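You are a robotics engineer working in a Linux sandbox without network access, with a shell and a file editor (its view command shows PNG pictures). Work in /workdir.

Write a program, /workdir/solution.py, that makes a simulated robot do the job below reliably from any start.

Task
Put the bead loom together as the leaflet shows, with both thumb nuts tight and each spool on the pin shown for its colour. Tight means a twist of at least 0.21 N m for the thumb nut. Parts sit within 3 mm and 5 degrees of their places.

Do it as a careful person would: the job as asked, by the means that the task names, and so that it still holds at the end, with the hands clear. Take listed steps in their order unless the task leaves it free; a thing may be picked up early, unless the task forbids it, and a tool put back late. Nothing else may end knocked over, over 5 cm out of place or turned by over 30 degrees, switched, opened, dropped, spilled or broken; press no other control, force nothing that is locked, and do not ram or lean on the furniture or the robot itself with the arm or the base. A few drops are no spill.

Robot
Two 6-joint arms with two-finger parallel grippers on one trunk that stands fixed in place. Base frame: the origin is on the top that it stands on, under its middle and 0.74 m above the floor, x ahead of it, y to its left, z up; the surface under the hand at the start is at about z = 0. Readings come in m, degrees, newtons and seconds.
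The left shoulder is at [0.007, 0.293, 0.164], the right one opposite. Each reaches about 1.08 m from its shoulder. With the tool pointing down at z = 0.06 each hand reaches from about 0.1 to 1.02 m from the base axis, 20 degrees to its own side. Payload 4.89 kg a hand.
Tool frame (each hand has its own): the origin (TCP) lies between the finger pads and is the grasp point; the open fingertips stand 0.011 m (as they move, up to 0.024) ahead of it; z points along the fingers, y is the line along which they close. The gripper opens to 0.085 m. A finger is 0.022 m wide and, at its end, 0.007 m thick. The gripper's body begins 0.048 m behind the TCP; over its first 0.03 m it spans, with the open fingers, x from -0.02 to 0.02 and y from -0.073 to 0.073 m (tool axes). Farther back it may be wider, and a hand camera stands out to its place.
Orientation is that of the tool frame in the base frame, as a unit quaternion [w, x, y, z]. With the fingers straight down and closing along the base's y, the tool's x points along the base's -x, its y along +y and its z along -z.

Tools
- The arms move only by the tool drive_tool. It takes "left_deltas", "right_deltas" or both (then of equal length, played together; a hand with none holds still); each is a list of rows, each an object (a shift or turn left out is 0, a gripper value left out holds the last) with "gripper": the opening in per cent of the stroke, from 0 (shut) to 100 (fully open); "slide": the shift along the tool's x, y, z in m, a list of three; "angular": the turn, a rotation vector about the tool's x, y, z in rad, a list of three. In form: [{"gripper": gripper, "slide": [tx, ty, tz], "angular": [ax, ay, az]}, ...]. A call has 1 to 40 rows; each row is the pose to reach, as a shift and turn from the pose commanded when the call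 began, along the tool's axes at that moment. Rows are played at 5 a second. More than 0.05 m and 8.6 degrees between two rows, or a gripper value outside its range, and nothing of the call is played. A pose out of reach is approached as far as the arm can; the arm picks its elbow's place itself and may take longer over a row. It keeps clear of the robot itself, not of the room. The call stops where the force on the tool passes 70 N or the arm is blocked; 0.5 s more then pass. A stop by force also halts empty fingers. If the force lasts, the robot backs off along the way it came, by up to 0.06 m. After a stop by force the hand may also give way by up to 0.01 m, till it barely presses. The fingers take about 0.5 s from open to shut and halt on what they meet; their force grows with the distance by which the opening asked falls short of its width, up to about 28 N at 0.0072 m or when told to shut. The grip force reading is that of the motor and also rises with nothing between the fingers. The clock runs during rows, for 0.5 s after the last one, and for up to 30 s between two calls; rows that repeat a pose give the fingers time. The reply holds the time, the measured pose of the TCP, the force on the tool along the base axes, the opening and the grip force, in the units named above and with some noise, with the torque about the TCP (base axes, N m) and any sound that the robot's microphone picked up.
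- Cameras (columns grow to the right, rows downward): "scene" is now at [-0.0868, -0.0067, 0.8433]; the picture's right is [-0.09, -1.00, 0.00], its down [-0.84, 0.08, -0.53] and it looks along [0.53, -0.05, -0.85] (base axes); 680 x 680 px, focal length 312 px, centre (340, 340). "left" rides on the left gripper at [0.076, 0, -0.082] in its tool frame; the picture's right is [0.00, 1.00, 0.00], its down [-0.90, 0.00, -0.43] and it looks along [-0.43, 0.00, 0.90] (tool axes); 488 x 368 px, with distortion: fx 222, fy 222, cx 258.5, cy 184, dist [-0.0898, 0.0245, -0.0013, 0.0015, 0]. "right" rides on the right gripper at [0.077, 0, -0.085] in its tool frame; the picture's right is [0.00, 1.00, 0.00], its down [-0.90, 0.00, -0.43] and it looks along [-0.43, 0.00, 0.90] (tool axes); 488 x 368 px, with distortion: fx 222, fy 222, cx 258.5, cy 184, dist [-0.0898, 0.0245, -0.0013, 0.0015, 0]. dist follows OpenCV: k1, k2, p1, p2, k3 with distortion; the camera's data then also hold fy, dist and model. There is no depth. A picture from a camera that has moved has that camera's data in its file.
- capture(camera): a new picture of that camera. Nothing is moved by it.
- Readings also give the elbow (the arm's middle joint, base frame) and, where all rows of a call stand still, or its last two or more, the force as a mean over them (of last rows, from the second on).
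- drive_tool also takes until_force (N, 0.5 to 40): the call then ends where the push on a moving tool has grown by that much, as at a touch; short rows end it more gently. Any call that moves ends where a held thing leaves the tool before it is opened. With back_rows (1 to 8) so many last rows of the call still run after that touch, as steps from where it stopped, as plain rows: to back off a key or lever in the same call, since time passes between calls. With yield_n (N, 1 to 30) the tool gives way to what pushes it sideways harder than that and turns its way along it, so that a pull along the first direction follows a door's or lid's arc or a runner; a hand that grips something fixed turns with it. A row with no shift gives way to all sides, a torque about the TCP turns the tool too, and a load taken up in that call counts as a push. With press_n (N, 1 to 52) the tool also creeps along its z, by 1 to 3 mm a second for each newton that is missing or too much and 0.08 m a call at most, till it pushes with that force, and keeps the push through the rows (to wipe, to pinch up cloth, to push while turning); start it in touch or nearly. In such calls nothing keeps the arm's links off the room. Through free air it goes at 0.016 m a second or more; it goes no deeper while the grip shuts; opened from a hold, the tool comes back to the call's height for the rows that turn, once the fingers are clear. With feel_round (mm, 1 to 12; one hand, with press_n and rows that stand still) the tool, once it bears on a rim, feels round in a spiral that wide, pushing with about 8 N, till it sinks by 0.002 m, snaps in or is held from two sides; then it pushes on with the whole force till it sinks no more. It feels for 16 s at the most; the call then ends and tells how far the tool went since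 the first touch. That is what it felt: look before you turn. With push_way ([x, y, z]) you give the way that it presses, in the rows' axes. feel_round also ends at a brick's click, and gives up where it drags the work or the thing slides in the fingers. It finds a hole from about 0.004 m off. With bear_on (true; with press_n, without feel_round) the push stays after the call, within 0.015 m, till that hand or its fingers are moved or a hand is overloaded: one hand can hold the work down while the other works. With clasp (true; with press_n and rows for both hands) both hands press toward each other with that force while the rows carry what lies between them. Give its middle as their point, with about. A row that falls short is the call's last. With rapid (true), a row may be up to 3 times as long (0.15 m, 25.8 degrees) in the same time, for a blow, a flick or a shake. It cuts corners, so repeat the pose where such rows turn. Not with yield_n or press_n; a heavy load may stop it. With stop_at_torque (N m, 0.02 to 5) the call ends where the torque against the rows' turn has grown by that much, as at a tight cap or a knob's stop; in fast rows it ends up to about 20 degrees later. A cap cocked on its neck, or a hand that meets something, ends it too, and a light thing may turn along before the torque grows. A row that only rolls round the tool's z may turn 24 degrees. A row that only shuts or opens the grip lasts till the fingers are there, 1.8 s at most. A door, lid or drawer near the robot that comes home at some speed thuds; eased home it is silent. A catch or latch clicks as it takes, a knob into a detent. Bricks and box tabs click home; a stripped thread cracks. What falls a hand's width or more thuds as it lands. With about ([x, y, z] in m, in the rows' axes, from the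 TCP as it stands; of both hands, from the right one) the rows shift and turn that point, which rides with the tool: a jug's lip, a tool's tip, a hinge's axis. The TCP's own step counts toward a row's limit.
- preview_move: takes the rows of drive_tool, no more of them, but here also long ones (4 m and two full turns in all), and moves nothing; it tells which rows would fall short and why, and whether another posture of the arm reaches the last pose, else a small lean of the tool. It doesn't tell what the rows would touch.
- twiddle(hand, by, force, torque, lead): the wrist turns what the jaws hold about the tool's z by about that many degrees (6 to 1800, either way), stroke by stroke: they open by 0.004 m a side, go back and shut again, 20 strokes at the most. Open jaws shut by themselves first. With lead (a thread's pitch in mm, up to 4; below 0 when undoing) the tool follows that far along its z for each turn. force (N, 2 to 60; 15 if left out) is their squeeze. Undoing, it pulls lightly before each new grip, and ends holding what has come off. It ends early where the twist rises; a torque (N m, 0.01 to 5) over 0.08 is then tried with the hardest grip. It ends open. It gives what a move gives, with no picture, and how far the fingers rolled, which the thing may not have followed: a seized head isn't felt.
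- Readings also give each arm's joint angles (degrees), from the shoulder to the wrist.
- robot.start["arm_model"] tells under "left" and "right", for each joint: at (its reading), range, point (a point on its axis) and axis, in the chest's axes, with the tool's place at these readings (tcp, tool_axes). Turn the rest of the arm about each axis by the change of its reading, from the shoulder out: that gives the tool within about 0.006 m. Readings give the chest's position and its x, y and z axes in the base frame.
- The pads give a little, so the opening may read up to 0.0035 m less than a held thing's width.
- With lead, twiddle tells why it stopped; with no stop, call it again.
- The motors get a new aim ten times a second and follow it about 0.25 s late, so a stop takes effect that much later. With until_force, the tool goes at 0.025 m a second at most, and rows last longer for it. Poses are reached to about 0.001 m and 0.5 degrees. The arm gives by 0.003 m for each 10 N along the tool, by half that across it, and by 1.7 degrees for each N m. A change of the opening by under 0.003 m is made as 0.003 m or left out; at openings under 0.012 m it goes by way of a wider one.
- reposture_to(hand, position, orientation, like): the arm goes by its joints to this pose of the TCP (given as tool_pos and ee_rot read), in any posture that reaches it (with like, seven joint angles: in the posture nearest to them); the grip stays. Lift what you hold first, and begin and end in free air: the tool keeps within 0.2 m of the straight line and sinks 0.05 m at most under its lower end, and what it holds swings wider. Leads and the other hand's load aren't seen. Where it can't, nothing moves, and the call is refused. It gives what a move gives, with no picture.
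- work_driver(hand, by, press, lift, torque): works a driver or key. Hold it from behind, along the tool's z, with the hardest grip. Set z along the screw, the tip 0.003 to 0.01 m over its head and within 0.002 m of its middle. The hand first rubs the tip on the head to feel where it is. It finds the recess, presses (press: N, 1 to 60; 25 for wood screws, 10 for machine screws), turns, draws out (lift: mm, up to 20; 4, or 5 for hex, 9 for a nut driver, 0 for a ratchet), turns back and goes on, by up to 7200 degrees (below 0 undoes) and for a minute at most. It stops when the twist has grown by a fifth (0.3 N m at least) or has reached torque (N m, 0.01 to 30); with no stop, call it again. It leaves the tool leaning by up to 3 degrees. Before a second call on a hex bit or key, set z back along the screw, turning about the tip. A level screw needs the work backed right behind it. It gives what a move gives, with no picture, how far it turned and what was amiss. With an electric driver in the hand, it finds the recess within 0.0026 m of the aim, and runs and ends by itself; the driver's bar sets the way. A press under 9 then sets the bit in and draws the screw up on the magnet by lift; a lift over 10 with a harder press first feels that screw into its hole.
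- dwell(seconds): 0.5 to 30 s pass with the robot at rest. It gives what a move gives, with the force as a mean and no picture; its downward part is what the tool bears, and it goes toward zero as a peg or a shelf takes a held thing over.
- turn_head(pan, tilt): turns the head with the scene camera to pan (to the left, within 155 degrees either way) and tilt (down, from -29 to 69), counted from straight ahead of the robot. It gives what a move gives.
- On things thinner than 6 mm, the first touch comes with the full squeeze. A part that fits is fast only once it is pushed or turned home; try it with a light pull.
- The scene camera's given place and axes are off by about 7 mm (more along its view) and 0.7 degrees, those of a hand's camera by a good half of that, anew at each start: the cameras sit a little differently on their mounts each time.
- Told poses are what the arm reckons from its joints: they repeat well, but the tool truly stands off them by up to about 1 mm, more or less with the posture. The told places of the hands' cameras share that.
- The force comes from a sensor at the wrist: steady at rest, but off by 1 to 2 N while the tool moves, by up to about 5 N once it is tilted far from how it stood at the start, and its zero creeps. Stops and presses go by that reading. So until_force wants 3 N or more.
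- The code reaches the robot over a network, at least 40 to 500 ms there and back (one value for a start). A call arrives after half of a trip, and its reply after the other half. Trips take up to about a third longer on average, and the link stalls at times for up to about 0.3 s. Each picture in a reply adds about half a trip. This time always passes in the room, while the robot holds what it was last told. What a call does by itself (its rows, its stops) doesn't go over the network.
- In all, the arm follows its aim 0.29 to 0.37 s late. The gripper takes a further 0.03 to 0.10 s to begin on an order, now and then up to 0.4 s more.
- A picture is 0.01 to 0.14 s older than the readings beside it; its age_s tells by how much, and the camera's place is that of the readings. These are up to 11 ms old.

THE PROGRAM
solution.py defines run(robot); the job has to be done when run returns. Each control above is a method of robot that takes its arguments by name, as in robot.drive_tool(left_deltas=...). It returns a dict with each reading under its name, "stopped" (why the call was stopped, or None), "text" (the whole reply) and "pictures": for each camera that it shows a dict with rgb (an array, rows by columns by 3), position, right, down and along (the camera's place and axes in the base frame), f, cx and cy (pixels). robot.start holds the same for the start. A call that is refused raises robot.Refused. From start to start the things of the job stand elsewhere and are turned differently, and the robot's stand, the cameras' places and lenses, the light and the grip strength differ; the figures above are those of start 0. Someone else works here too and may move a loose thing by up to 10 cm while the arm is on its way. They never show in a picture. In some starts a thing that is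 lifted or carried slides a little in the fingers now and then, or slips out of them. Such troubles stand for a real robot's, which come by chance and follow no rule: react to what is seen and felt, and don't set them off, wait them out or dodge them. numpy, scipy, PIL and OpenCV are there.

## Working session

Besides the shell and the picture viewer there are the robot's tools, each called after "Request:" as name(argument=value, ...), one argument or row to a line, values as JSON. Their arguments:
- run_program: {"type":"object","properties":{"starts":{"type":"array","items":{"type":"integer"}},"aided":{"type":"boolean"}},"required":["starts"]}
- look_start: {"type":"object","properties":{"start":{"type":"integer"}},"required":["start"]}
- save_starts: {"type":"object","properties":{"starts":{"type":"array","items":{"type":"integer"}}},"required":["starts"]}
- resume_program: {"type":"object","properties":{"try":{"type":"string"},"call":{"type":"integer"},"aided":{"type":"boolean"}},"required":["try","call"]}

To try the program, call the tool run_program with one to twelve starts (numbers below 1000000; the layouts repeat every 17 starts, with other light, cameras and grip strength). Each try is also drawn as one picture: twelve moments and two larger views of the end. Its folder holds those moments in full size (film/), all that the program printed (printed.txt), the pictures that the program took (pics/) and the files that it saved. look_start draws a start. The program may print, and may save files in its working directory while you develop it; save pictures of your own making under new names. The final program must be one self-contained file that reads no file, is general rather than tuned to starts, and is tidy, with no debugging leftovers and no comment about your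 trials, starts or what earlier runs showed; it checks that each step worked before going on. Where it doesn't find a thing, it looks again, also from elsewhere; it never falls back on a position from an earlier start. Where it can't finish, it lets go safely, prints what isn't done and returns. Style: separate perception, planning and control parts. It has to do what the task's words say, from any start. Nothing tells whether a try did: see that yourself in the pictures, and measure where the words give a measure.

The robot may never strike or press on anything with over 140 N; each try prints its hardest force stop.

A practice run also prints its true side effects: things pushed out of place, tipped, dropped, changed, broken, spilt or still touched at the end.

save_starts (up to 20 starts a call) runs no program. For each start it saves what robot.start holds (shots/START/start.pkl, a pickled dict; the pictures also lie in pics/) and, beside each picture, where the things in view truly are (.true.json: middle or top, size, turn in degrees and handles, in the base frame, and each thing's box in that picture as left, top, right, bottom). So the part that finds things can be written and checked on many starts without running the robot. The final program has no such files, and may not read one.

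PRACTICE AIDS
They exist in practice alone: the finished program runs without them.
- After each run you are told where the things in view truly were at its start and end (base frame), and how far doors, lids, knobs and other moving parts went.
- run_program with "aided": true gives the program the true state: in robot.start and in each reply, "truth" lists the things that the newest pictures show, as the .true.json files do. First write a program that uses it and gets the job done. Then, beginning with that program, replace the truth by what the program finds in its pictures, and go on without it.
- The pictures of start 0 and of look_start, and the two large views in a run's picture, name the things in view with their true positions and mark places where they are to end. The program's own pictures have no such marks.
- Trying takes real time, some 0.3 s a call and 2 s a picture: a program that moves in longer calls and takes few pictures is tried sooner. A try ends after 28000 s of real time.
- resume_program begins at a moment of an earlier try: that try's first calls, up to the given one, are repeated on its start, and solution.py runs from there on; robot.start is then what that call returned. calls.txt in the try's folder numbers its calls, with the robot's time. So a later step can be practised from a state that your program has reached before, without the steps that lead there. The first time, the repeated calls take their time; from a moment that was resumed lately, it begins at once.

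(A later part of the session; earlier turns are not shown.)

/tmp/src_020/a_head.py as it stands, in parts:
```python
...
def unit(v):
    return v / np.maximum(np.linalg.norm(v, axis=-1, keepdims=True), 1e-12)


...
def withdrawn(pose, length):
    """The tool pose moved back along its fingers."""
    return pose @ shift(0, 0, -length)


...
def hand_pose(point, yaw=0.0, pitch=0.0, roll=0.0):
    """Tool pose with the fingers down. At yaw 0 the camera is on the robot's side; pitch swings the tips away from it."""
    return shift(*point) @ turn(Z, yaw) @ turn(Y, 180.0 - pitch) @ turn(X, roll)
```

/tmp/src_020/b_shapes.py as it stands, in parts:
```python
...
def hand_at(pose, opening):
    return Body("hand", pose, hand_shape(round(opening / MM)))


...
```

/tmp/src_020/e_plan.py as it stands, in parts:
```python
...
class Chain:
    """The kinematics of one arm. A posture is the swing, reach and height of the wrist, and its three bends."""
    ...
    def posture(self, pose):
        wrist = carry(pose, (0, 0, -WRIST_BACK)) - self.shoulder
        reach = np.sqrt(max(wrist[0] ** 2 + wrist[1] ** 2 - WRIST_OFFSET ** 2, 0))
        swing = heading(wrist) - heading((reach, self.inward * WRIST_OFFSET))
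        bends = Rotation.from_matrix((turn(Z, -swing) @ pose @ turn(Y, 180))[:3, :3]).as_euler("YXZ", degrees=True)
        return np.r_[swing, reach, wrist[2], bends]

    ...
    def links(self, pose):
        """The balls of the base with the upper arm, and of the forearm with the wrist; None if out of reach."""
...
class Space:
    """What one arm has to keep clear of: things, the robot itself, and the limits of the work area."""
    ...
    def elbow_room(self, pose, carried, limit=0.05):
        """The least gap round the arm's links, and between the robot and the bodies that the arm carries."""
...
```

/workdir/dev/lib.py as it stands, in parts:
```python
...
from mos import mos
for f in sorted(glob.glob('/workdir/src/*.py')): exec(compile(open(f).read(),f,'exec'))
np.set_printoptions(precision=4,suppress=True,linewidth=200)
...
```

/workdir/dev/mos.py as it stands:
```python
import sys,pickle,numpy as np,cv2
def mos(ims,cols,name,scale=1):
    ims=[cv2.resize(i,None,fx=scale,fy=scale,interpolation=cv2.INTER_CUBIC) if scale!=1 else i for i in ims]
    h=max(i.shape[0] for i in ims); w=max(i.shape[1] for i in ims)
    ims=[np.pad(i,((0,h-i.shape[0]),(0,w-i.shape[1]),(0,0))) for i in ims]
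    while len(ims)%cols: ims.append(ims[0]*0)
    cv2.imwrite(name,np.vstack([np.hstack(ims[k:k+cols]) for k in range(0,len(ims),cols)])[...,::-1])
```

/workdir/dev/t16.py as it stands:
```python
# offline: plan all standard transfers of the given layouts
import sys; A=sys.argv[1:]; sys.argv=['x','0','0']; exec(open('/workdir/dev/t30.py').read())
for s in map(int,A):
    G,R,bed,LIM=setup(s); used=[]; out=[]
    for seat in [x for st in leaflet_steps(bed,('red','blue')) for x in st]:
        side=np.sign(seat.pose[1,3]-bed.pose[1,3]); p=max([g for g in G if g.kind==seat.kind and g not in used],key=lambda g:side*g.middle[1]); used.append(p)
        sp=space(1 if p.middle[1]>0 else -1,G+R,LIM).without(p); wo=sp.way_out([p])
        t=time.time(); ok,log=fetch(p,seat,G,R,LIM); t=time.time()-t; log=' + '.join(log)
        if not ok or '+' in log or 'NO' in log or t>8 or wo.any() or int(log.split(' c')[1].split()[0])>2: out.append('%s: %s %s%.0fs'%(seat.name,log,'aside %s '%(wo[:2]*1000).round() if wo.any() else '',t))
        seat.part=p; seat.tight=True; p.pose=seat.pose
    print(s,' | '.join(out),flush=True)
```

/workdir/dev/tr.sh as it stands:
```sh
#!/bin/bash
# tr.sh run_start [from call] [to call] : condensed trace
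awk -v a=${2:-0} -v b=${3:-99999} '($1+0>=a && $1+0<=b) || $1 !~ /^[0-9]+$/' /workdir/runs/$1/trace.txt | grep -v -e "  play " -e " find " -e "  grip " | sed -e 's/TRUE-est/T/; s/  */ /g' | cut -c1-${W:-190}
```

```bash
cd /workdir && sed -n 1,400p src/b_shapes.py | sed -n '150,362p'
```

```text
            shape.prism(outline, low, high, "walnut", "y")
        shape.box((-2, 16.5), (42 * side, 44 * side), (47, CHEEK_TOP), "brass")
    return shape


def nut_shape():
    shape = Shape(2).cylinder((0, 0), 13.6, 6, 16, "black").cylinder((0, 0), 9.8, 0.05, 6, "black")
    return shape.cylinder((0, 0), 3.1, 16, 16.05, "pit").cylinder((0, 0), 3.1, 0, 0.05, "pit")


def roller_shape():
    """The axle runs along y through the origin."""
    shape = Shape(2).cylinder((0, 0), 11, -30.5, 30.5, "pine", "y")
    for low, high in ((-47, -30.5), (30.5, 47)):
        shape.cylinder((0, 0), 4, low, high, "steel", "y")
    for low, high in ((-57, -47), (47, 57)):
        shape.cylinder((0, 0), 11.5, low, high, "black", "y")
    return shape


def comb_shape():
    shape = Shape(2).box((-2.5, 2.5), (-41.5, 41.5), (0, 26), "brass")
    return shape.cylinder((0, 28.5), 2.9, -36, 36, "spring", "y")


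def spool_shape(colour):
    """The bore runs along z through the origin."""
    shape = Shape(2).cylinder((0, 0), 12.9, -16, 16, colour)
    for end in (-1, 1):
        shape.cylinder((0, 0), 13.8, *sorted((16 * end, 18 * end)), "cream")
        shape.cylinder((0, 0), 3.8, *sorted((18 * end, 18.05 * end)), "bore")
    return shape


def dish_shape():
    shape = Shape().tube((0, 0), 21.2, 23.9, 19.6, 20, "rim").cylinder((0, 0), 23.9, 0, 0.4, "rim")
    shape.tube((0, 0), 21.3, 22.5, 0.4, 19.6, "china", edges=False).tube((0, 0), 22.5, 23.8, 0.4, 19.6, "glaze", edges=False)
    return shape.cylinder((0, 0), 21.5, 0.4, 3, "china", edges=False)


def leaflet_shape():
    """The origin is the middle of the front foot; the printed face looks towards -x and leans back by 30 degrees."""
    return Shape(8).prism([(0, 6.5), (4, 0), (193, 0), (149.5, 265)], -210, 210, "paper", "y")


def tip_reach(opening):
    """How far the fingertips stand ahead of the tool's origin."""
    sine = (opening / 2 - 0.0057) / 0.0575
    return 0.011 + 0.0575 * (np.sqrt(1 - sine ** 2) - 0.765)


@functools.lru_cache(maxsize=None)
def hand_shape(opening):
    """The gripper and its camera in the tool frame, for an opening in whole millimetres."""
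    half, tip = opening / 2, tip_reach(opening * MM) / MM
    swing = (42.6 - half) / 42.6
    shape = Shape(4)
    for side in (-1, 1):
        for width, outline in (
                (11, [(half, tip), (half + 7, tip), (half + 7, tip - 38), (half, tip - 38)]),
                (8, [(half + 7, tip - 4), (half + 12, tip - 7), (half + 27, tip - 45), (half + 7, tip - 45)]),
                (19.5, [(half + 1, tip - 41), (half + 13, tip - 40), (half + 16, tip - 48), (20, -85), (6, -80)]),
                (13.5, [(half + 10, tip - 44), (half + 29, tip - 45), (half + 33, tip - 50),
                        (73 - 7 * swing, -88 + 14 * swing), (28, -92)])):
            shape.prism([(side * y, z) for y, z in outline], -width, width, "robot", "x")
    shape.spacing = 8
    shape.cylinder((0, 0), 40, -200, -66, "robot").box((-55, -35), (-15, 15), (-130, -90), "robot")
    return shape.box((35, 102), (-16, 16), (-125, -92), "robot")


def shoulder_shape():
    """An arm's base; its shoulder stands out along +y."""
    return Shape(50).cylinder((0, 0), 78, 0, 230, "robot").cylinder((0, 164), 68, 0, 210, "robot", "y")


SHAPES = {"bed": bed_shape(), "frame": frame_shape(), "nut": nut_shape(),
          "roller": roller_shape(), "comb": comb_shape(), "red": spool_shape("red"), "blue": spool_shape("blue"),
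          "dish": dish_shape(), "leaflet": leaflet_shape(), "shoulder": shoulder_shape(),
          "ring": Shape().tube((0, RING_Y), 25, 28, BED_TOP, RING_TOP, "brass"),
          "collar": Shape(12).cylinder((0, 0), 104, 32, 80, "robot")}


class Body:
    """A shape at a pose."""

    def __init__(self, kind, pose, shape=None):
        self.kind, self.pose, self.shape = kind, pose, shape or SHAPES[kind]

    @property
    def middle(self):
        return carry(self.pose, self.shape.bounds.mean(0))

    @property
    def radius(self):
        return np.linalg.norm(self.shape.bounds[1] - self.shape.bounds[0]) / 2

    @property
    def bottom(self):
        return carry(self.pose, self.shape.skin)[:, 2].min()

    def moved(self, pose):
        return Body(self.kind, pose, self.shape)

    def gap(self, other, limit):
        """How far, at least, two bodies stay apart; limit if they are farther."""
        if np.linalg.norm(self.middle - other.middle) > self.radius + other.radius + limit:
            return limit
        relative = inverse(self.pose) @ other.pose
        limit = self.shape.gap(carry(relative, other.shape.skin), limit)
        return other.shape.gap(carry(inverse(relative), self.shape.skin), limit)


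def joined(bodies):
    """Several bodies as one, in the frame of the first."""
    shape = Shape()
    for body in bodies:
        pose, own = inverse(bodies[0].pose) @ body.pose, body.shape
        turned, sides = pose[:3, :3].T, own.round_sides
        shape.planes += [np.c_[p[:, :3] @ turned, p[:, 3] + p[:, :3] @ turned @ pose[:3, 3]] for p in own.planes]
        shape.materials += own.materials
        shape.corners += [carry(pose, corners) for corners in own.corners]
        shape.edge_points = np.r_[shape.edge_points, carry(pose, own.edge_points)]
        shape.edge_tangents = np.r_[shape.edge_tangents, own.edge_tangents @ turned]
        shape.round_sides = np.r_[shape.round_sides, np.c_[carry(pose, sides[:, :3]), sides[:, 3:6] @ turned, sides[:, 6]]]
    return Body(bodies[0].kind, bodies[0].pose, shape)


def hand_at(pose, opening):
    return Body("hand", pose, hand_shape(round(opening / MM)))


def spins(axis, step):
    return [turn(axis, angle) for angle in range(0, 360, step)]


def rest(up, yaw_span, doubt):
    """A way to lie: the turn that brings a direction of the part upward, the yaws that differ, and how unusual it is."""
    return Rest(turn(unit(np.cross(up, Z) + 1e-9 * X), angle_between(np.array(up, float), Z)), yaw_span, doubt)


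Rest = namedtuple("Rest", "turn yaw_span doubt")
SPOOL_RESTS = [rest(Z, 0, 0), rest(X, 180, 0.05)]
RESTS = {"frame": [rest(Z, 360, 0)] + [rest(up, 360, 0.1) for up in (-X, Y, -Y, -Z, (1, 0, -0.8))],
         "nut": [rest(Z, 0, 0), rest(-Z, 0, 0.05)] + [rest((1, 0, up), 360, 0.1) for up in (1.5, 0.63, 0, -0.5)],
         "roller": [rest(Z, 360, 0)], "comb": [rest(Z, 180, 0), rest(X, 360, 0.1)],
         "red": SPOOL_RESTS, "blue": SPOOL_RESTS, "dish": [rest(Z, 0, 0), rest(-Z, 0, 0.1), rest(X, 360, 0.1)]}
SPOOL_SYMMETRIES = [spin @ flip for spin in spins(Z, 15) for flip in spins(X, 180)]
SYMMETRIES = {"frame": spins(Z, 360), "comb": spins(Z, 180), "nut": spins(Z, 15), "dish": spins(Z, 15),
              "roller": [spin @ flip for spin in spins(Y, 15) for flip in spins(Z, 180)],
              "red": SPOOL_SYMMETRIES, "blue": SPOOL_SYMMETRIES}


def misalignment(body, pose):
    """By what angle a part misses a pose, leaving aside the turns under which it looks the same."""
    axes = {"frame": [X, Z], "comb": [X, Z], "roller": [Y]}.get(body.kind, [Z])
    changes = inverse(body.pose) @ pose @ np.array(SYMMETRIES[body.kind])
    cosine = np.min([axis @ changes[:, :3, :3] @ axis for axis in axes], 0).max()
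    return float(np.degrees(np.arccos(min(cosine, 1))))


# ======================================================================================================
# The loom as the leaflet shows it
# ======================================================================================================

class Seat:
    """The place of one part, on the part in another seat or on the table.

    Depth is how far the part goes in when it is set down, and thread how far it is screwed down after that.
    A part that comes to rest no more than the slack short of its depth has found the way in.
    """

    def __init__(self, name, kind, host, place, depth=0, thread=0):
        self.name, self.kind, self.host, self.place = name, kind, host, place
        self.depth, self.thread = depth * MM, thread * MM
        self.slack = np.clip(self.depth / 2, 0.002, 0.008) if host else 0.03
        self.part, self.tight, self.tries = None, False, 0

    @property
    def done(self):
        return self.part is not None and (self.tight or not self.thread)

    @property
    def pose(self):
        """Where the part is when it has been set down, or once it is tight."""
        pose = self.host.part.pose @ self.place if self.host else self.place
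        return raised(pose, 0 if self.tight else self.thread)

    def offset(self, part):
        return part.middle - part.moved(self.pose).middle

    def holds(self, part):
        off = self.offset(part)
        return np.hypot(*off[:2]) < 0.006 and abs(off[2]) < 0.003 + self.thread and misalignment(part, self.pose) < 4.5


def leaflet_steps(bed, spool_order):
    """The seats, grouped by the leaflet's steps."""
    def at(x, y, z, yaw=0):
        return flat_pose(x * MM, y * MM, z * MM, yaw)

    base = Seat("bed", "bed", None, bed.pose)
    base.part = bed
    frames = [Seat(f"{name} end frame", "frame", base, at(end * FRAME_X, 0, BED_TOP, 90 - 90 * end), STUD_TOP - BED_TOP)
              for end, name in ((-1, "left"), (1, "right"))]
    ends = list(zip(SIDES, frames))
    nuts = [Seat(f"{name} thumb nut", "nut", frame, at(STUD_X - FRAME_X, 0, PLATE_TOP), 3, THREAD) for name, frame in ends]
    rollers = [Seat(f"{name} roller", "roller", frame, at(ROLLER_SLOT_X, 0, ROLLER_SLOT_FLOOR + 4), CHEEK_TOP - ROLLER_SLOT_FLOOR)
               for name, frame in ends]
    combs = [Seat(f"{name} comb", "comb", frame, at(COMB_SLOT_X, 0, COMB_SLOT_FLOOR), CHEEK_TOP - COMB_SLOT_FLOOR)
             for name, frame in ends]
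    spools = [Seat(f"{colour} spool", colour, base, at(end * PIN_X, PIN_Y, BED_TOP + 18), PIN_TOP - BED_TOP)
              for colour, end in zip(spool_order, (-1, 1))]
    return [frames, nuts, rollers, combs, spools, [Seat("bead dish", "dish", base, at(0, RING_Y, BED_TOP), RING_TOP - BED_TOP)]]
```

```bash
cd /workdir && sed -i "s#glob.glob('/workdir/src/\*.py')#glob.glob(os.environ.get('SRC','/workdir/src')+'/*.py')#" dev/lib.py && head -4 dev/lib.py && (SRC=/tmp/src_017 timeout 500 python3 dev/t16.py 0 11 12 4 7 > /tmp/o17.txt 2>&1 & timeout 500 python3 dev/t16.py 0 11 12 4 7 > /tmp/o20.txt 2>&1; wait); cat /tmp/o17.txt; echo; cat /tmp/o20.txt
```

```text
import sys,glob,pickle,json,time,os
sys.path.insert(0,'/workdir/dev')
from mos import mos
for f in sorted(glob.glob(os.environ.get('SRC','/workdir/src')+'/*.py')): exec(compile(open(f).read(),f,'exec'))
Traceback (most recent call last):
  File "/workdir/dev/t16.py", line 2, in <module>
    import sys; A=sys.argv[1:]; sys.argv=['x','0','0']; exec(open('/workdir/dev/t30.py').read())
                                                        ~~~~^^^^^^^^^^^^^^^^^^^^^^^^^^^^^^^^^^^^
  File "<string>", line 2, in <module>
  File "<string>", line 38, in <module>
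TypeError: board_shape() takes 0 positional arguments but 1 was given

0 left roller: L c4 w23 14/15>(128,180)t0 + L c0 w22 0/0 42s | bead dish: R c4 w48 30/30>(152,-176)t0 + R c1 w48 0/0 14s
11 left roller: L c8 w22 29/30 aside [16.  0.] 15s | bead dish: R c3 w48 15/15 7s
12 left thumb nut: HANDR c0 w28/28 14/0 air [ -18.   33. -121.] [ -18.  -33. -149.] .xx. 3s + L c0 w28 0/0 13s | bead dish: R c4 w48 30/30>(168,-180)t0 + R c1 w48 0/0 11s
4 blue spool: L c8 w27 45/45 15s | bead dish: R c4 w48 30/30>(300,40)t0 + L c1 w48 0/0 15s
7 right roller: R c3 w23 1/0>(120,-180)t0 + R c0 w22 0/0 40s | red spool: R c4 w27 31/30 27s | blue spool: L c4 w27 30/30 23s | bead dish: R c12 w48 45/45>(296,-308)t0 + R c1 w48 0/0 aside [8. 0.] 13s
```

```bash
cd /workdir && sed -n '95,150p' src/b_shapes.py; W=200 dev/tr.sh 020_80 445 475 | head -40; grep -n -e "^ *45[5-9] " runs/020_80/trace.txt | cut -c1-260
```

```text
    def bounds(self):
        return np.array([self.skin.min(0), self.skin.max(0)])

    def faces(self):
        """The planes of all solids, each with those of its bounding box, and where each solid's planes begin."""
        groups = [np.r_[planes, np.c_[np.eye(3), corners.max(0)], -np.c_[np.eye(3), corners.min(0)]]
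                  for planes, corners in zip(self.planes, self.corners)]
        return np.concatenate(groups), np.cumsum([0] + [len(group) for group in groups[:-1]])

    def gap(self, points, limit, radii=0.0):
        """How far, at least, points or balls stay from the shape; limit if they are farther."""
        radii = np.broadcast_to(radii, len(points))
        near = np.max(np.maximum(self.bounds[0] - points, points - self.bounds[1]), 1) - radii < limit
        if not near.any():
            return limit
        planes, firsts = self.faces
        outside = np.maximum.reduceat(planes[:, :3] @ points[near].T - planes[:, 3:], firsts)
        return min(limit, float(np.min(outside - radii[near])))


BED_TOP, BOARD_TOP, PLATE_TOP, CHEEK_TOP = 18, 9, 10, 70.4
STUD_X, STUD_TOP, THREAD, DOWEL_X, DOWEL_TOP, FRAME_X = 85, 37, 6, 140, 28, 115
PIN_X, PIN_Y, PIN_TOP, RING_Y, RING_TOP = 38, 36, 48, -24.5, 24
ROLLER_SLOT_X, ROLLER_SLOT_FLOOR, COMB_SLOT_X, COMB_SLOT_FLOOR = 32, 46, 7, 54


def bed_shape():
    shape = Shape(4).box((-171.8, 171.8), (-59.8, 59.8), (0.7, BED_TOP), "pine")
    for end in (-1, 1):
        shape.cylinder((end * STUD_X, 0), 3, BED_TOP, STUD_TOP - 1.5, "steel", edges=False)
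        shape.cylinder((end * DOWEL_X, 0), 3.75, BED_TOP, DOWEL_TOP, "pine", edges=False)
        shape.cylinder((end * PIN_X, PIN_Y), 2.5, BED_TOP, PIN_TOP - 1, "steel", edges=False)
    return shape.tube((0, RING_Y), 25, 28, BED_TOP, RING_TOP, "brass", edges=False)


def board_shape(side):
    """A parts board, with the two rails for a comb along its outer edge."""
    shape = Shape(5).box((-120, 120), (-110, 110), (0, BOARD_TOP), "pine")
    for middle in (84.4 * side, 95.6 * side):
        shape.box((middle - 2.4, middle + 2.4), (-65, -15), (BOARD_TOP, BOARD_TOP + 6.5), "pine")
    return shape


def frame_shape():
    """The cheeks are at the +x end."""
    shape = Shape().box((-50, 50), (-42, 42), (0.8, PLATE_TOP), "walnut")
    for side in (-1, 1):
        low, high = sorted((32 * side, 42 * side))
        for outline in ([(-9, 10), (-2, 10), (-2, 17)], [(-2, 10), (50, 10), (50, 46.5), (-2, 46.5)],
                        [(-2, 46.5), (27.3, 46.5), (27.3, 54.5), (-2, 54.5)],
                        [(-2, 54.5), (3.7, 54.5), (3.7, 68.4), (2.5, CHEEK_TOP), (-2, CHEEK_TOP)],
                        [(10.3, 54.5), (27.3, 54.5), (27.3, 68.4), (26, CHEEK_TOP), (12, CHEEK_TOP), (10.3, 68.4)],
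                        [(36.8, 46.5), (50, 46.5), (50, 66.3), (46, CHEEK_TOP), (38, CHEEK_TOP), (36.8, 68.4)]):
            shape.prism(outline, low, high, "walnut", "y")awk: fatal: cannot open file `/workdir/runs/020_80/trace.txt' for reading: No such file or directory
grep: runs/020_80/trace.txt: No such file or directory
```

```bash
cd /workdir && ls runs | tail -30; ls /tmp/src_0* -d
```

```text
017_start39
017_start41
017_start43
017_start44
017_start45
017_start47
017_start48
017_start49
017_start50
018_start41
019_start51
019_start52
019_start53
019_start55
019_start58
019_start60
019_start62
019_start63
020_start64
020_start65
020_start66
020_start67
020_start68
020_start69
020_start70
020_start71
020_start73
020_start74
020_start76
020_start80
/tmp/src_014
/tmp/src_017
/tmp/src_019
/tmp/src_020
```

```bash
cd /workdir && ls runs | grep -e ^015 -e ^016 -e ^017 | tr '\n' ' '; echo; for r in $(ls runs | grep -e ^015 -e ^016 -e ^017 ); do n=${r##*start}; l=$((n%17)); if [ $l = 0 -o $l = 11 -o $l = 12 -o $l = 7 ]; then echo "== $r L$l"; grep "  plan " runs/$r/trace.txt | sed 's/  */ /g' | grep -e roller -e nut | cut -c1-200; fi; done; (SRC=/tmp/src_019 timeout 500 python3 dev/t16.py 0 11 12 )
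```

```text
015_start36 015_start37 016_start40 016_start42 016_start44 016_start46 017_start38 017_start39 017_start41 017_start43 017_start44 017_start45 017_start47 017_start48 017_start49 017_start50 
== 016_start46 L12
 95 168 plan nut (242.8,347.5,8.8 y-0.2 t0.0) -> (236.1,56.6,33.7 y102.9 t0.0) cost 1.4 g0.3 w28 take (244.1,342.5,39.0 y104.8 t15.0) put (231.0,56.8,63.9 y-2.1 t15.0) op 44/44 0.5s
180 383 plan nut (205.8,-239.6,11.0 y-91.6 t60.8) -> (274.3,-109.0,33.9 y-77.3 t0.1) cost 6.8 g0.3 w28 take (206.8,-229.2,36.1 y104.6 t8.1) put (283.5,-94.3,54.8 y-122.3 t60.1) op 44/44 2.1s
267 599 plan roller (334.2,-385.3,20.6 y-90.0 t0.0) -> (288.7,-172.1,68.2 y-77.4 t0.1) cost 0.2 g0.0 w22 take (334.2,-385.3,37.3 y-180.0 t0.0) put (288.8,-172.1,85.0 y-167.4 t0.1) op 38/38 0.1s
289 636 plan roller (335.0,313.6,20.3 y-90.0 t0.0) -> (225.7,116.0,68.0 y102.7 t0.1) cost 0.4 g0.0 w22 take (335.0,313.6,37.1 y-180.0 t0.0) put (225.7,116.1,84.8 y12.7 t0.1) op 38/38 0.1s
== 017_start41 L7
 84 134 plan nut (151.0,256.7,9.2 y-0.0 t0.0) -> (230.7,49.9,33.8 y92.2 t0.1) cost 1.6 g0.3 w28 take (149.7,251.8,39.5 y75.0 t15.0) put (229.6,44.9,64.1 y77.2 t14.9) op 44/44 0.7s
165 309 plan nut (188.2,-287.2,9.2 y0.0 t0.0) -> (237.4,-120.6,34.3 y-87.8 t0.0) cost 1.5 g0.3 w28 take (188.2,-282.1,39.4 y-90.0 t15.0) put (235.9,-115.7,64.6 y-72.8 t15.0) op 44/44 0.6s
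248 486 plan roller (321.9,-426.3,20.4 y-86.7 t0.0) None 10.5s
248 486 plan roller (321.9,-426.3,20.4 y-86.7 t0.0) None 12.7s
248 486 plan roller (321.9,-426.3,20.4 y-86.7 t0.0) -> (332.0,-56.0,11.5 y0.0 t0.0) cost 3.5 g3.0 w23 take (375.8,-423.3,37.1 y-176.7 t0.0) put (332.0,-2.0,28.2 y-90.0 t0.0) op 39/33 3.9s
266 541 plan roller (332.0,-55.4,12.4 y0.3 t0.4) -> (240.7,-185.9,68.8 y-88.2 t0.1) cost 0.4 g0.0 w22 take (332.0,-55.5,29.2 y-89.7 t0.4) put (240.8,-185.9,85.5 y-178.2 t0.1) op 32/38 0.2s
288 576 plan roller (286.1,314.1,20.5 y89.8 t0.0) -> (232.3,107.5,68.8 y92.2 t0.1) cost 0.5 g0.0 w22 take (286.1,314.1,37.3 y179.8 t0.0) put (232.3,107.5,85.6 y2.2 t0.1) op 38/38 0.1s
== 017_start45 L11
 85 146 plan nut (194.3,212.9,9.1 y0.0 t0.0) -> (242.5,44.7,33.7 y86.2 t0.0) cost 0.3 g0.0 w28 take (194.3,212.9,37.1 y75.0 t0.0) put (242.5,44.7,61.6 y86.2 t0.0) op 44/44 0.1s
170 342 plan nut (222.6,-275.2,9.2 y0.1 t0.0) -> (231.4,-125.0,33.7 y-93.8 t0.1) cost 1.3 g0.3 w28 take (222.5,-270.1,39.4 y-89.9 t15.0) put (230.4,-120.0,64.0 y-78.8 t14.9) op 44/44 0.5s
253 535 plan roller (335.1,-384.4,20.5 y-89.9 t0.0) -> (228.3,-188.5,68.1 y-94.2 t0.1) cost 0.2 g0.0 w22 take (335.1,-384.4,37.2 y-179.9 t0.0) put (228.3,-188.5,84.9 y175.8 t0.1) op 38/38 0.1s
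275 569 plan roller (192.8,355.5,20.3 y55.4 t0.0) -> (251.1,106.5,68.2 y85.9 t0.1) cost 8.5 g1.1 w22 take (189.4,357.8,37.5 y-34.6 t30.0) put (255.2,106.2,85.3 y175.9 t29.9) op 38/38 3.9s
283 582 plan roller (192.5,354.9,20.3 y55.4 t0.0) -> (251.1,106.5,68.2 y85.9 t0.1) cost 9.9 g0.3 w22 take (200.6,349.3,37.4 y-34.6 t30.0) put (261.8,117.9,80.3 y-26.3 t52.3) op 38/38 4.7s
0 left roller: L c4 w23 14/15>(128,180)t0 + L c0 w22 0/0 40s | bead dish: R c4 w48 30/30>(152,-176)t0 + R c1 w48 0/0 14s
11 left roller: L c8 w22 29/30 aside [16.  0.] 15s | bead dish: R c3 w48 15/15 7s
12 left thumb nut: HANDR c0 w28/28 14/0 air [ -18.   33. -121.] [-18. -33.  31.] .xx. 4s + L c0 w28 0/0 7s | bead dish: R c4 w48 30/30>(168,-180)t0 + R c1 w48 0/0 10s
```

```bash
cd /workdir; grep -e "^ *45[0-9] " -e "^ *46[0-9] " runs/020_start80/trace.txt | sed 's/  */ /g' | cut -c1-260
```

```text
452 832 play r 47 {} (274.1,-26.9,215.8 y9.8 t47.2) e [ 0.09 -0.3 0.15] F [ 0.2 -0.8 -1. ] Tz 0.01 op 31.6 
454 837 play l 17 {'rapid': True} (300.7,94.9,290.1 y9.8 t46.5) e [ 0.08 0.3 -0.08] F [-0.8 0.1 -1.6] Tz 0.06 op 18.0 
455 839 play l 7 {} (300.2,36.6,235.6 y10.1 t46.8) e [0.12 0.39 0.09] F [-0.2 0.4 -1.7] Tz 0.00 op 18.0 
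456 842 play l 11 {'until_force': 4} (299.8,13.6,214.7 y9.6 t46.6) e [ 0.03 -0.16 0.02] F [-0.7 0.4 -2.1] Tz 0.07 op 18.0 
457 843 grip -5 -> 6.1 F [-0.5 -0.3 -1.5] 20.1
458 844 grip 43 -> 43.9 F [ 0.3 -0.8 0.1] 0.0
459 846 play r 9 {} (273.7,-56.2,245.3 y9.8 t47.2) e [0. 0. 0.] F [ 0.1 -0.2 -0.1] Tz -0.02 op 43.9 fell short..fell short
459 846 MISHAP the right arm was stopped: fell short
459 846 ## recover
459 846 ## lay_aside
459 846 put comb lean 15 (356.0,72.0,0.0 y0.0 t0.0)
459 846 MISHAP the right arm finds no way
459 846 ## lay_aside
459 846 put comb lean 15 (356.0,72.0,0.0 y0.0 t0.0)
459 846 MISHAP the right arm finds no way
461 860 play l 65 {'until_force': 4} (299.3,14.1,50.9 y9.6 t46.7) e [-0.23 0.17 -0.01] F [-0.9 -0.6 -1.1] Tz 0.10 op 6.1 stopped in row..ose now lies on the row's line, as far along as the tool got
462 861 grip 16 -> 16.0 F [-0.9 -0.1 -1.4] 0.1
463 862 play l 4 {} (299.9,46.9,81.3 y9.6 t46.7) e [-0.02 0.12 -0.24] F [-0.7 -0.6 -2. ] Tz 0.03 op 16.0 
463 862 ## review
463 862 MISHAP the right arm finds no way
463 862 MISHAP the right arm finds no way
463 862 MISHAP the right arm finds no way
463 862 ## fill right comb
463 862 plan comb (303.5,-11.2,25.5 y-69.5 t44.7) -> (226.5,95.2,72.3 y103.1 t0.0) cost 5.2 g0.6 w6 take (310.6,18.3,50.9 y-170.4 t46.7) put (242.8,99.0,108.1 y-166.9 t15.0) op 16/22 3.6s
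463 862 plan comb (303.5,-11.2,25.5 y-69.5 t44.7) -> (226.5,95.2,72.3 y103.1 t0.0) cost 5.2 g0.6 w6 take (310.6,18.3,50.9 y-170.4 t46.7) put (242.8,99.0,108.1 y-166.9 t15.0) op 16/22 3.1s
465 870 play l 15 {'rapid': True} (358.9,379.8,281.2 y-179.9 t0.1) e [-0.55 -0.1 0.6 ] F [-0.2 -0.2 -0.5] Tz -0.02 op 16.0 
465 870 MISHAP the right arm finds no way
465 870 MISHAP the right arm finds no way
465 870 ## recover
465 870 ## fill right comb
465 870 plan comb (303.5,-11.2,25.5 y110.5 t44.7) -> (226.5,95.2,72.3 y103.1 t0.0) cost 6.4 g0.6 w6 take (310.6,18.3,50.9 y9.6 t46.7) put (210.1,91.4,108.1 y-166.9 t15.0) op 16/22 6.5s
465 870 plan comb (303.5,-11.2,25.5 y110.5 t44.7) -> (226.5,95.2,72.3 y103.1 t0.0) cost 5.2 g0.6 w6 take (310.6,18.3,50.9 y-170.4 t46.7) put (242.8,99.0,108.1 y-166.9 t15.0) op 16/22 4.1s
465 870 MISHAP the right arm finds no way
465 870 MISHAP the right arm finds no way
465 870 ## recover
465 870 ## fill right comb
465 870 plan comb (303.5,-11.2,25.5 y110.5 t44.7) -> (226.5,95.2,72.3 y103.1 t0.0) cost 9.2 g0.6 w6 take (310.6,18.3,50.9 y-170.4 t46.7) put (242.8,99.0,108.1 y-166.9 t15.0) op 16/22 11.7s
465 870 plan comb (303.5,-11.2,25.5 y110.5 t44.7) -> (226.5,95.2,72.3 y103.1 t0.0) cost 5.2 g0.6 w6 take (310.6,18.3,50.9 y-170.4 t46.7) put (242.8,99.0,108.1 y-166.9 t15.0) op 16/22 3.1s
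465 870 MISHAP the right arm finds no way
465 870 MISHAP the right arm finds no way
465 870 ## recover
465 870 ## fill right comb
465 870 plan comb (303.5,-11.2,25.5 y110.5 t44.7) -> (226.5,95.2,72.3 y103.1 t0.0) cost 9.2 g0.6 w6 take (310.6,18.3,50.9 y-170.4 t46.7) put (242.8,99.0,108.1 y-166.9 t15.0) op 16/22 8.6s
465 870 plan comb (303.5,-11.2,25.5 y110.5 t44.7) -> (226.5,95.2,72.3 y103.1 t0.0) cost 6.5 g0.6 w6 take (310.6,18.3,50.9 y9.6 t46.7) put (210.1,91.4,108.1 y-166.9 t15.0) op 16/22 5.9s
465 870 MISHAP the right arm finds no way
465 870 MISHAP the right arm finds no way
465 870 ## recover
465 870 ## fill right comb
465 870 plan comb (303.5,-11.2,25.5 y110.5 t44.7) -> (226.5,95.2,72.3 y103.1 t0.0) cost 9.2 g0.6 w6 take (310.6,18.3,50.9 y-170.4 t46.7) put (242.8,99.0,108.1 y-166.9 t15.0) op 16/22 9.7s
465 870 plan comb (303.5,-11.2,25.5 y110.5 t44.7) -> (226.5,95.2,72.3 y103.1 t0.0) cost 9.2 g0.6 w6 take (310.6,18.3,50.9 y-170.4 t46.7) put (242.8,99.0,108.1 y-166.9 t15.0) op 16/22 9.6s
465 870 MISHAP the right arm finds no way
465 870 MISHAP the right arm finds no way
465 870 ## recover
465 870 ## fill right comb
465 870 plan comb (303.5,-11.2,25.5 y110.5 t44.7) -> (226.5,95.2,72.3 y103.1 t0.0) cost 10.4 g0.6 w6 take (310.6,18.3,50.9 y9.6 t46.7) put (210.1,91.4,108.1 y-166.9 t15.0) op 16/22 12.1s
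465 870 plan comb (303.5,-11.2,25.5 y110.5 t44.7) -> (226.5,95.2,72.3 y103.1 t0.0) cost 9.2 g0.6 w6 take (310.6,18.3,50.9 y-170.4 t46.7) put (242.8,99.0,108.1 y-166.9 t15.0) op 16/22 8.4s
465 870 MISHAP the right arm finds no way
465 870 MISHAP the right arm finds no way
465 870 ## recover
465 870 ## fill right comb
465 870 plan comb (303.5,-11.2,25.5 y110.5 t44.7) -> (226.5,95.2,72.3 y103.1 t0.0) cost 13.2 g0.6 w6 take (310.6,18.3,50.9 y-170.4 t46.7) put (242.8,99.0,108.1 y-166.9 t15.0) op 16/22 15.0s
465 870 plan comb (303.5,-11.2,25.5 y110.5 t44.7) -> (226.5,95.2,72.3 y103.1 t0.0) cost 9.2 g0.6 w6 take (310.6,18.3,50.9 y-170.4 t46.7) put (242.8,99.0,108.1 y-166.9 t15.0) op 16/22 9.4s
465 870 MISHAP the right arm finds no way
465 870 MISHAP the right arm finds no way
465 870 ## recover
465 870 ## fill right comb
465 870 plan comb (303.5,-11.2,25.5 y110.5 t44.7) -> (226.5,95.2,72.3 y103.1 t0.0) cost 13.2 g0.6 w6 take (310.6,18.3,50.9 y-170.4 t46.7) put (242.8,99.0,108.1 y-166.9 t15.0) op 16/22 12.6s
465 870 plan comb (303.5,-11.2,25.5 y110.5 t44.7) -> (226.5,95.2,72.3 y103.1 t0.0) cost 10.5 g0.6 w6 take (310.6,18.3,50.9 y9.6 t46.7) put (210.1,91.4,108.1 y-166.9 t15.0) op 16/22 10.5s
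465 870 MISHAP the right arm finds no way
465 870 MISHAP the right arm finds no way
465 870 ## recover
465 870 ## fill right comb
465 870 plan comb (303.5,-11.2,25.5 y110.5 t44.7) -> (226.5,95.2,72.3 y103.1 t0.0) cost 13.2 g0.6 w6 take (310.6,18.3,50.9 y-170.4 t46.7) put (242.8,99.0,108.1 y-166.9 t15.0) op 16/22 11.9s
465 870 plan comb (303.5,-11.2,25.5 y110.5 t44.7) -> (226.5,95.2,72.3 y103.1 t0.0) cost 13.2 g0.6 w6 take (310.6,18.3,50.9 y-170.4 t46.7) put (242.8,99.0,108.1 y-166.9 t15.0) op 16/22 11.7s
465 870 MISHAP the right arm finds no way
465 870 MISHAP the right arm finds no way
465 870 ## recover
465 870 ## fill right comb
465 870 plan comb (303.5,-11.2,25.5 y110.5 t44.7) -> (226.5,95.2,72.3 y103.1 t0.0) cost 14.4 g0.6 w6 take (310.6,18.3,50.9 y9.6 t46.7) put (210.1,91.4,108.1 y-166.9 t15.0) op 16/22 11.9s
465 870 plan comb (303.5,-11.2,25.5 y110.5 t44.7) -> (226.5,95.2,72.3 y103.1 t0.0) cost 13.2 g0.6 w6 take (310.6,18.3,50.9 y-170.4 t46.7) put (242.8,99.0,108.1 y-166.9 t15.0) op 16/22 9.6s
465 870 MISHAP the right arm finds no way
465 870 MISHAP the right arm finds no way
465 870 ## recover
465 870 ## fill right comb
465 870 plan comb (303.5,-11.2,25.5 y110.5 t44.7) -> (226.5,95.2,72.3 y103.1 t0.0) cost 17.2 g0.6 w6 take (310.6,18.3,50.9 y-170.4 t46.7) put (242.8,99.0,108.1 y-166.9 t15.0) op 16/22 14.1s
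465 870 plan comb (303.5,-11.2,25.5 y110.5 t44.7) -> (226.5,95.2,72.3 y103.1 t0.0) cost 13.2 g0.6 w6 take (310.6,18.3,50.9 y-170.4 t46.7) put (242.8,99.0,108.1 y-166.9 t15.0) op 16/22 8.7s
465 870 MISHAP the right arm finds no way
465 870 MISHAP the right arm finds no way
465 870 ## recover
465 870 ## fill right comb
465 870 plan comb (303.5,-11.2,25.5 y110.5 t44.7) -> (226.5,95.2,72.3 y103.1 t0.0) cost 17.2 g0.6 w6 take (310.6,18.3,50.9 y-170.4 t46.7) put (242.8,99.0,108.1 y-166.9 t15.0) op 16/22 5.4s
465 870 plan comb (303.5,-11.2,25.5 y110.5 t44.7) -> (226.5,95.2,72.3 y103.1 t0.0) cost 14.5 g0.6 w6 take (310.6,18.3,50.9 y9.6 t46.7) put (210.1,91.4,108.1 y-166.9 t15.0) op 16/22 3.2s
465 870 MISHAP the right arm finds no way
465 870 MISHAP the right arm finds no way
465 870 ## recover
465 870 ## fill right comb
465 870 plan comb (303.5,-11.2,25.5 y110.5 t44.7) -> (226.5,95.2,72.3 y103.1 t0.0) cost 17.2 g0.6 w6 take (310.6,18.3,50.9 y-170.4 t46.7) put (242.8,99.0,108.1 y-166.9 t15.0) op 16/22 3.5s
465 870 plan comb (303.5,-11.2,25.5 y110.5 t44.7) -> (226.5,95.2,72.3 y103.1 t0.0) cost 16.6 g0.3 w6 take (310.2,16.7,49.5 y165.1 t60.0) put (241.9,98.8,106.1 y-167.0 t45.0) op 16/22 3.3s
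465 870 MISHAP the right arm finds no way
465 870 MISHAP the right arm finds no way
465 870 ## recover
465 870 ## fill right comb
465 870 plan comb (303.5,-11.2,25.5 y110.5 t44.7) -> (226.5,95.2,72.3 y103.1 t0.0) cost 18.4 g0.6 w6 take (310.6,18.3,50.9 y9.6 t46.7) put (210.1,91.4,108.1 y-166.9 t15.0) op 16/22 4.2s
465 870 plan comb (303.5,-11.2,25.5 y110.5 t44.7) -> (226.5,95.2,72.3 y103.1 t0.0) cost 16.6 g0.3 w6 take (310.2,16.7,49.5 y165.1 t60.0) put (241.9,98.8,106.1 y-167.0 t45.0) op 16/22 6.7s
465 870 MISHAP the right arm finds no way
465 870 MISHAP the right arm finds no way
465 870 ## recover
465 870 ## fill right comb
465 870 plan comb (303.5,-11.2,25.5 y110.5 t44.7) -> (226.5,95.2,72.3 y103.1 t0.0) cost 20.7 g1.6 w6 take (306.4,17.9,52.0 y-137.7 t51.9) put (238.9,98.1,109.7 y-166.9 t30.0) op 12/22 6.9s
465 870 plan comb (303.5,-11.2,25.5 y110.5 t44.7) -> (226.5,95.2,72.3 y103.1 t0.0) cost 16.6 g0.3 w6 take (310.2,16.7,49.5 y165.1 t60.0) put (241.9,98.8,106.1 y-167.0 t45.0) op 16/22 3.5s
465 870 MISHAP the right arm finds no way
465 870 MISHAP the right arm finds no way
465 870 ## recover
465 870 ## fill right comb
465 870 plan comb (303.5,-11.2,25.5 y110.5 t44.7) -> (226.5,95.2,72.3 y103.1 t0.0) cost 20.7 g1.6 w6 take (306.4,17.9,52.0 y-137.7 t51.9) put (238.9,98.1,109.7 y-166.9 t30.0) op 12/22 4.0s
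465 870 plan comb (303.5,-11.2,25.5 y110.5 t44.7) -> (226.5,95.2,72.3 y103.1 t0.0) cost 18.1 g1.0 w6 take (321.4,20.8,49.4 y165.1 t60.0) put (253.6,101.5,106.2 y-167.0 t45.0) op 22/22 3.4s
465 870 MISHAP the right arm finds no way
465 870 MISHAP the right arm finds no way
465 870 ## recover
465 870 ## review
465 870 MISHAP the right arm finds no way
465 870 MISHAP the right arm finds no way
465 870 MISHAP the right arm finds no way
465 870 ## stand_clear
465 870 MISHAP the right arm finds no way
465 870 END
```

```bash
cd /workdir; cat dev/looks.py; sed -n '455,462p' runs/020_start80/calls.txt | cut -c1-400; cat dev/raw.sh
```

```text
# usage: exec; L=load_looks(run); v,K,held=look_scene(L,n)
exec(open('/workdir/dev/lib.py').read())
def load_looks(run):
    d=glob.glob(f'/workdir/runs/{run}*')[0] if '_' in run else None
    L={l['n']:l for l in pickle.load(open(d+'/looks.pkl','rb'))}
    fs=sorted(f for f in glob.glob(d+'/pics/*.png') if not os.path.basename(f).startswith('000_'))
    fs=sorted(fs,key=lambda f:int(os.path.basename(f).split('_')[0]))
    for l,f in zip(L.values(),fs): l['file']=f
    return L
def look_scene(L,n):
    l=L[n]; m=Mount(); m.correction=l['mount']; pic=dict(l['pic'],rgb=cv2.imread(l['file'])[...,::-1])
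    v=View(pic,m,[hand_at(l['tool'],l['opening'])]+[hand_at(T,.085) if k=='hand' else Body(k,T) for k,T in l['blockers']])
    K=[Body(k,T.copy()) for k,T in l['scene'] or []]
    held=l['load'] and Body(l['load'][0],l['tool']@l['load'][1])
    return v,K,held
def draw(v,bodies,K,S=2,crop=None,gain=1.0):
    os_=[Outline(v,b,K) for b in bodies]
    for o in os_: o.search(1.5)
    return overlay(v,os_,S=S,crop=crop,gain=gain)
def save(ims,cols=2,name='/tmp/a.png'):
    while len(ims)%cols: ims.append(0*ims[0])
    cv2.imwrite(name,np.vstack([np.hstack(ims[i:i+cols]) for i in range(0,len(ims),cols)])[...,::-1])
455 839.1 s drive_tool
456 842.1 s drive_tool
457 843.3 s drive_tool
458 844.4 s drive_tool
459 846.0 s drive_tool
460 855.5 s drive_tool
461 859.8 s drive_tool
462 861.0 s drive_tool
#!/bin/bash
awk -v a=$2 -v b=$3 '$1>=a && $1<=b' /workdir/runs/$1/trace.txt | sed -e 's/  */ /g; s/TRUE-est/T/; s/stopped in row\.\..*/STOP/' | cut -c1-${W:-200}
```

```bash
cd /workdir; cat > /tmp/t50.py <<'E'
exec(open('/workdir/dev/lib.py').read())
ch={1:Chain(np.array([.06,.42,.164])),-1:Chain(np.array([.06,-.42,.164]))}
z=unit(np.array([.01,.733,-.679])); x=unit(np.array([.985,.170,.198])); x=unit(x-z*(x@z)); T=np.eye(4); T[:3,:3]=np.c_[x,np.cross(z,x),z]; T[:3,3]=.2741,-.0269,.2158
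park=hand_pose((.36,.38,.28))
sp=Space(ch[-1],[],ch[1].links(park),np.array([(-.15,-.7,-1),(.58,.7,.66)]))
for b in (0,.02,.04,.06,.08,.11):
    P=withdrawn(T,b); print(b,ch[-1].posture(P).round(2), round(sp.elbow_room(P,[hand_at(P,.044)],.1),3))
E
python3 /tmp/t50.py; python3 - <<'E'
import pickle
s=pickle.load(open('/workdir/shots/0/start.pkl','rb'))
print(s['arm_model']['right']['range'], s['arm_model']['right']['at'])
E
ls runs/020_start80 runs/020_start80/film | head -30
```

```text
0 [ 19.19   0.27   0.22 -20.24  43.59 167.22] 0.082
0.02 [ 16.18   0.26   0.23 -17.49  44.57 171.18] -1.0
0.04 [ 12.98   0.25   0.24 -14.41  45.44 175.53] -1.0
0.06 [   9.59    0.24    0.26  -11.     46.19 -179.71] -1.0
0.08 [   6.      0.23    0.27   -7.26   46.76 -174.56] -1.0
0.11 [   0.24    0.21    0.29   -1.1    47.18 -166.14] 0.086
[[-170.0, 170.0], [-95.0, 112.0], [0.0, 0.0], [2.0, 164.0], [-66.0, 273.0], [-170.0, 170.0], [-175.0, 175.0]] [-26.24, -10.68, 0.0, 100.74, 90.12, 89.98, -26.3]
runs/020_start80:
calls.txt
film
film.png
looks.pkl
pics
printed.txt
solution.py
trace.txt

runs/020_start80/film:
00_0s.png
01_26s.png
02_84s.png
03_112s.png
04_144s.png
05_199s.png
06_262s.png
07_339s.png
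08_451s.png
09_557s.png
10_724s.png
11_870s.png
```

```bash
cd /workdir; cat /tmp/nl.py; for r in 020_start67 020_start69 020_start74 020_start76 020_start80; do python3 /tmp/nl.py $r comb 2>&1 | cut -c1-220; done
```

```text
import pickle,sys,re,numpy as np
# truth of the dropped kind at the look after each drop
names=dict(frame='end frame', nut='thumb nut', roller='warp roller', comb='spring comb', red='thread spool', blue='thread spool', dish='bead dish')
import glob
for r in sorted(glob.glob('/workdir/runs/%s_*'%sys.argv[1])):
    L=pickle.load(open(r+'/looks.pkl','rb')); T=open(r+'/trace.txt').read().split('\n')
    for i,l in enumerate(T):
        m=re.match(r' *(\d+) +\d+ MISHAP (DEV DROP (\w+)|.*left the tool)',l)
        if not m: continue
        n=int(m.group(1)); kind=m.group(3) or [x for x in L if x['n']<=n and x['scene']] and re.findall(r'plan (\w+)','\n'.join(T[:i]))[-1]
        if len(sys.argv)>2 and kind!=sys.argv[2]: continue
        at=[t for t in T[:i] if ' play ' in t][-1]; p=np.array(list(map(float,re.search(r'\(([-\d.]+),([-\d.]+),([-\d.]+) ',at).groups())))/1000
        ts=[t for x in [x for x in L if x['n']>n][:3] for t in x['truth'] or [] if t['name']==names[kind]]
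        t=min(ts,key=lambda t:np.linalg.norm((t['centre']-p)[:2])) if ts else None
        f=[x.split('find')[1][:48] for x in T[i:i+25] if 'find '+kind in x]
        print(r[-2:],n,kind,'real' if not m.group(3) else 'dev ',(p*1000).round(),t and ((np.array(t['centre'])*1000).round(1),t['tilt']),f[:1])
```

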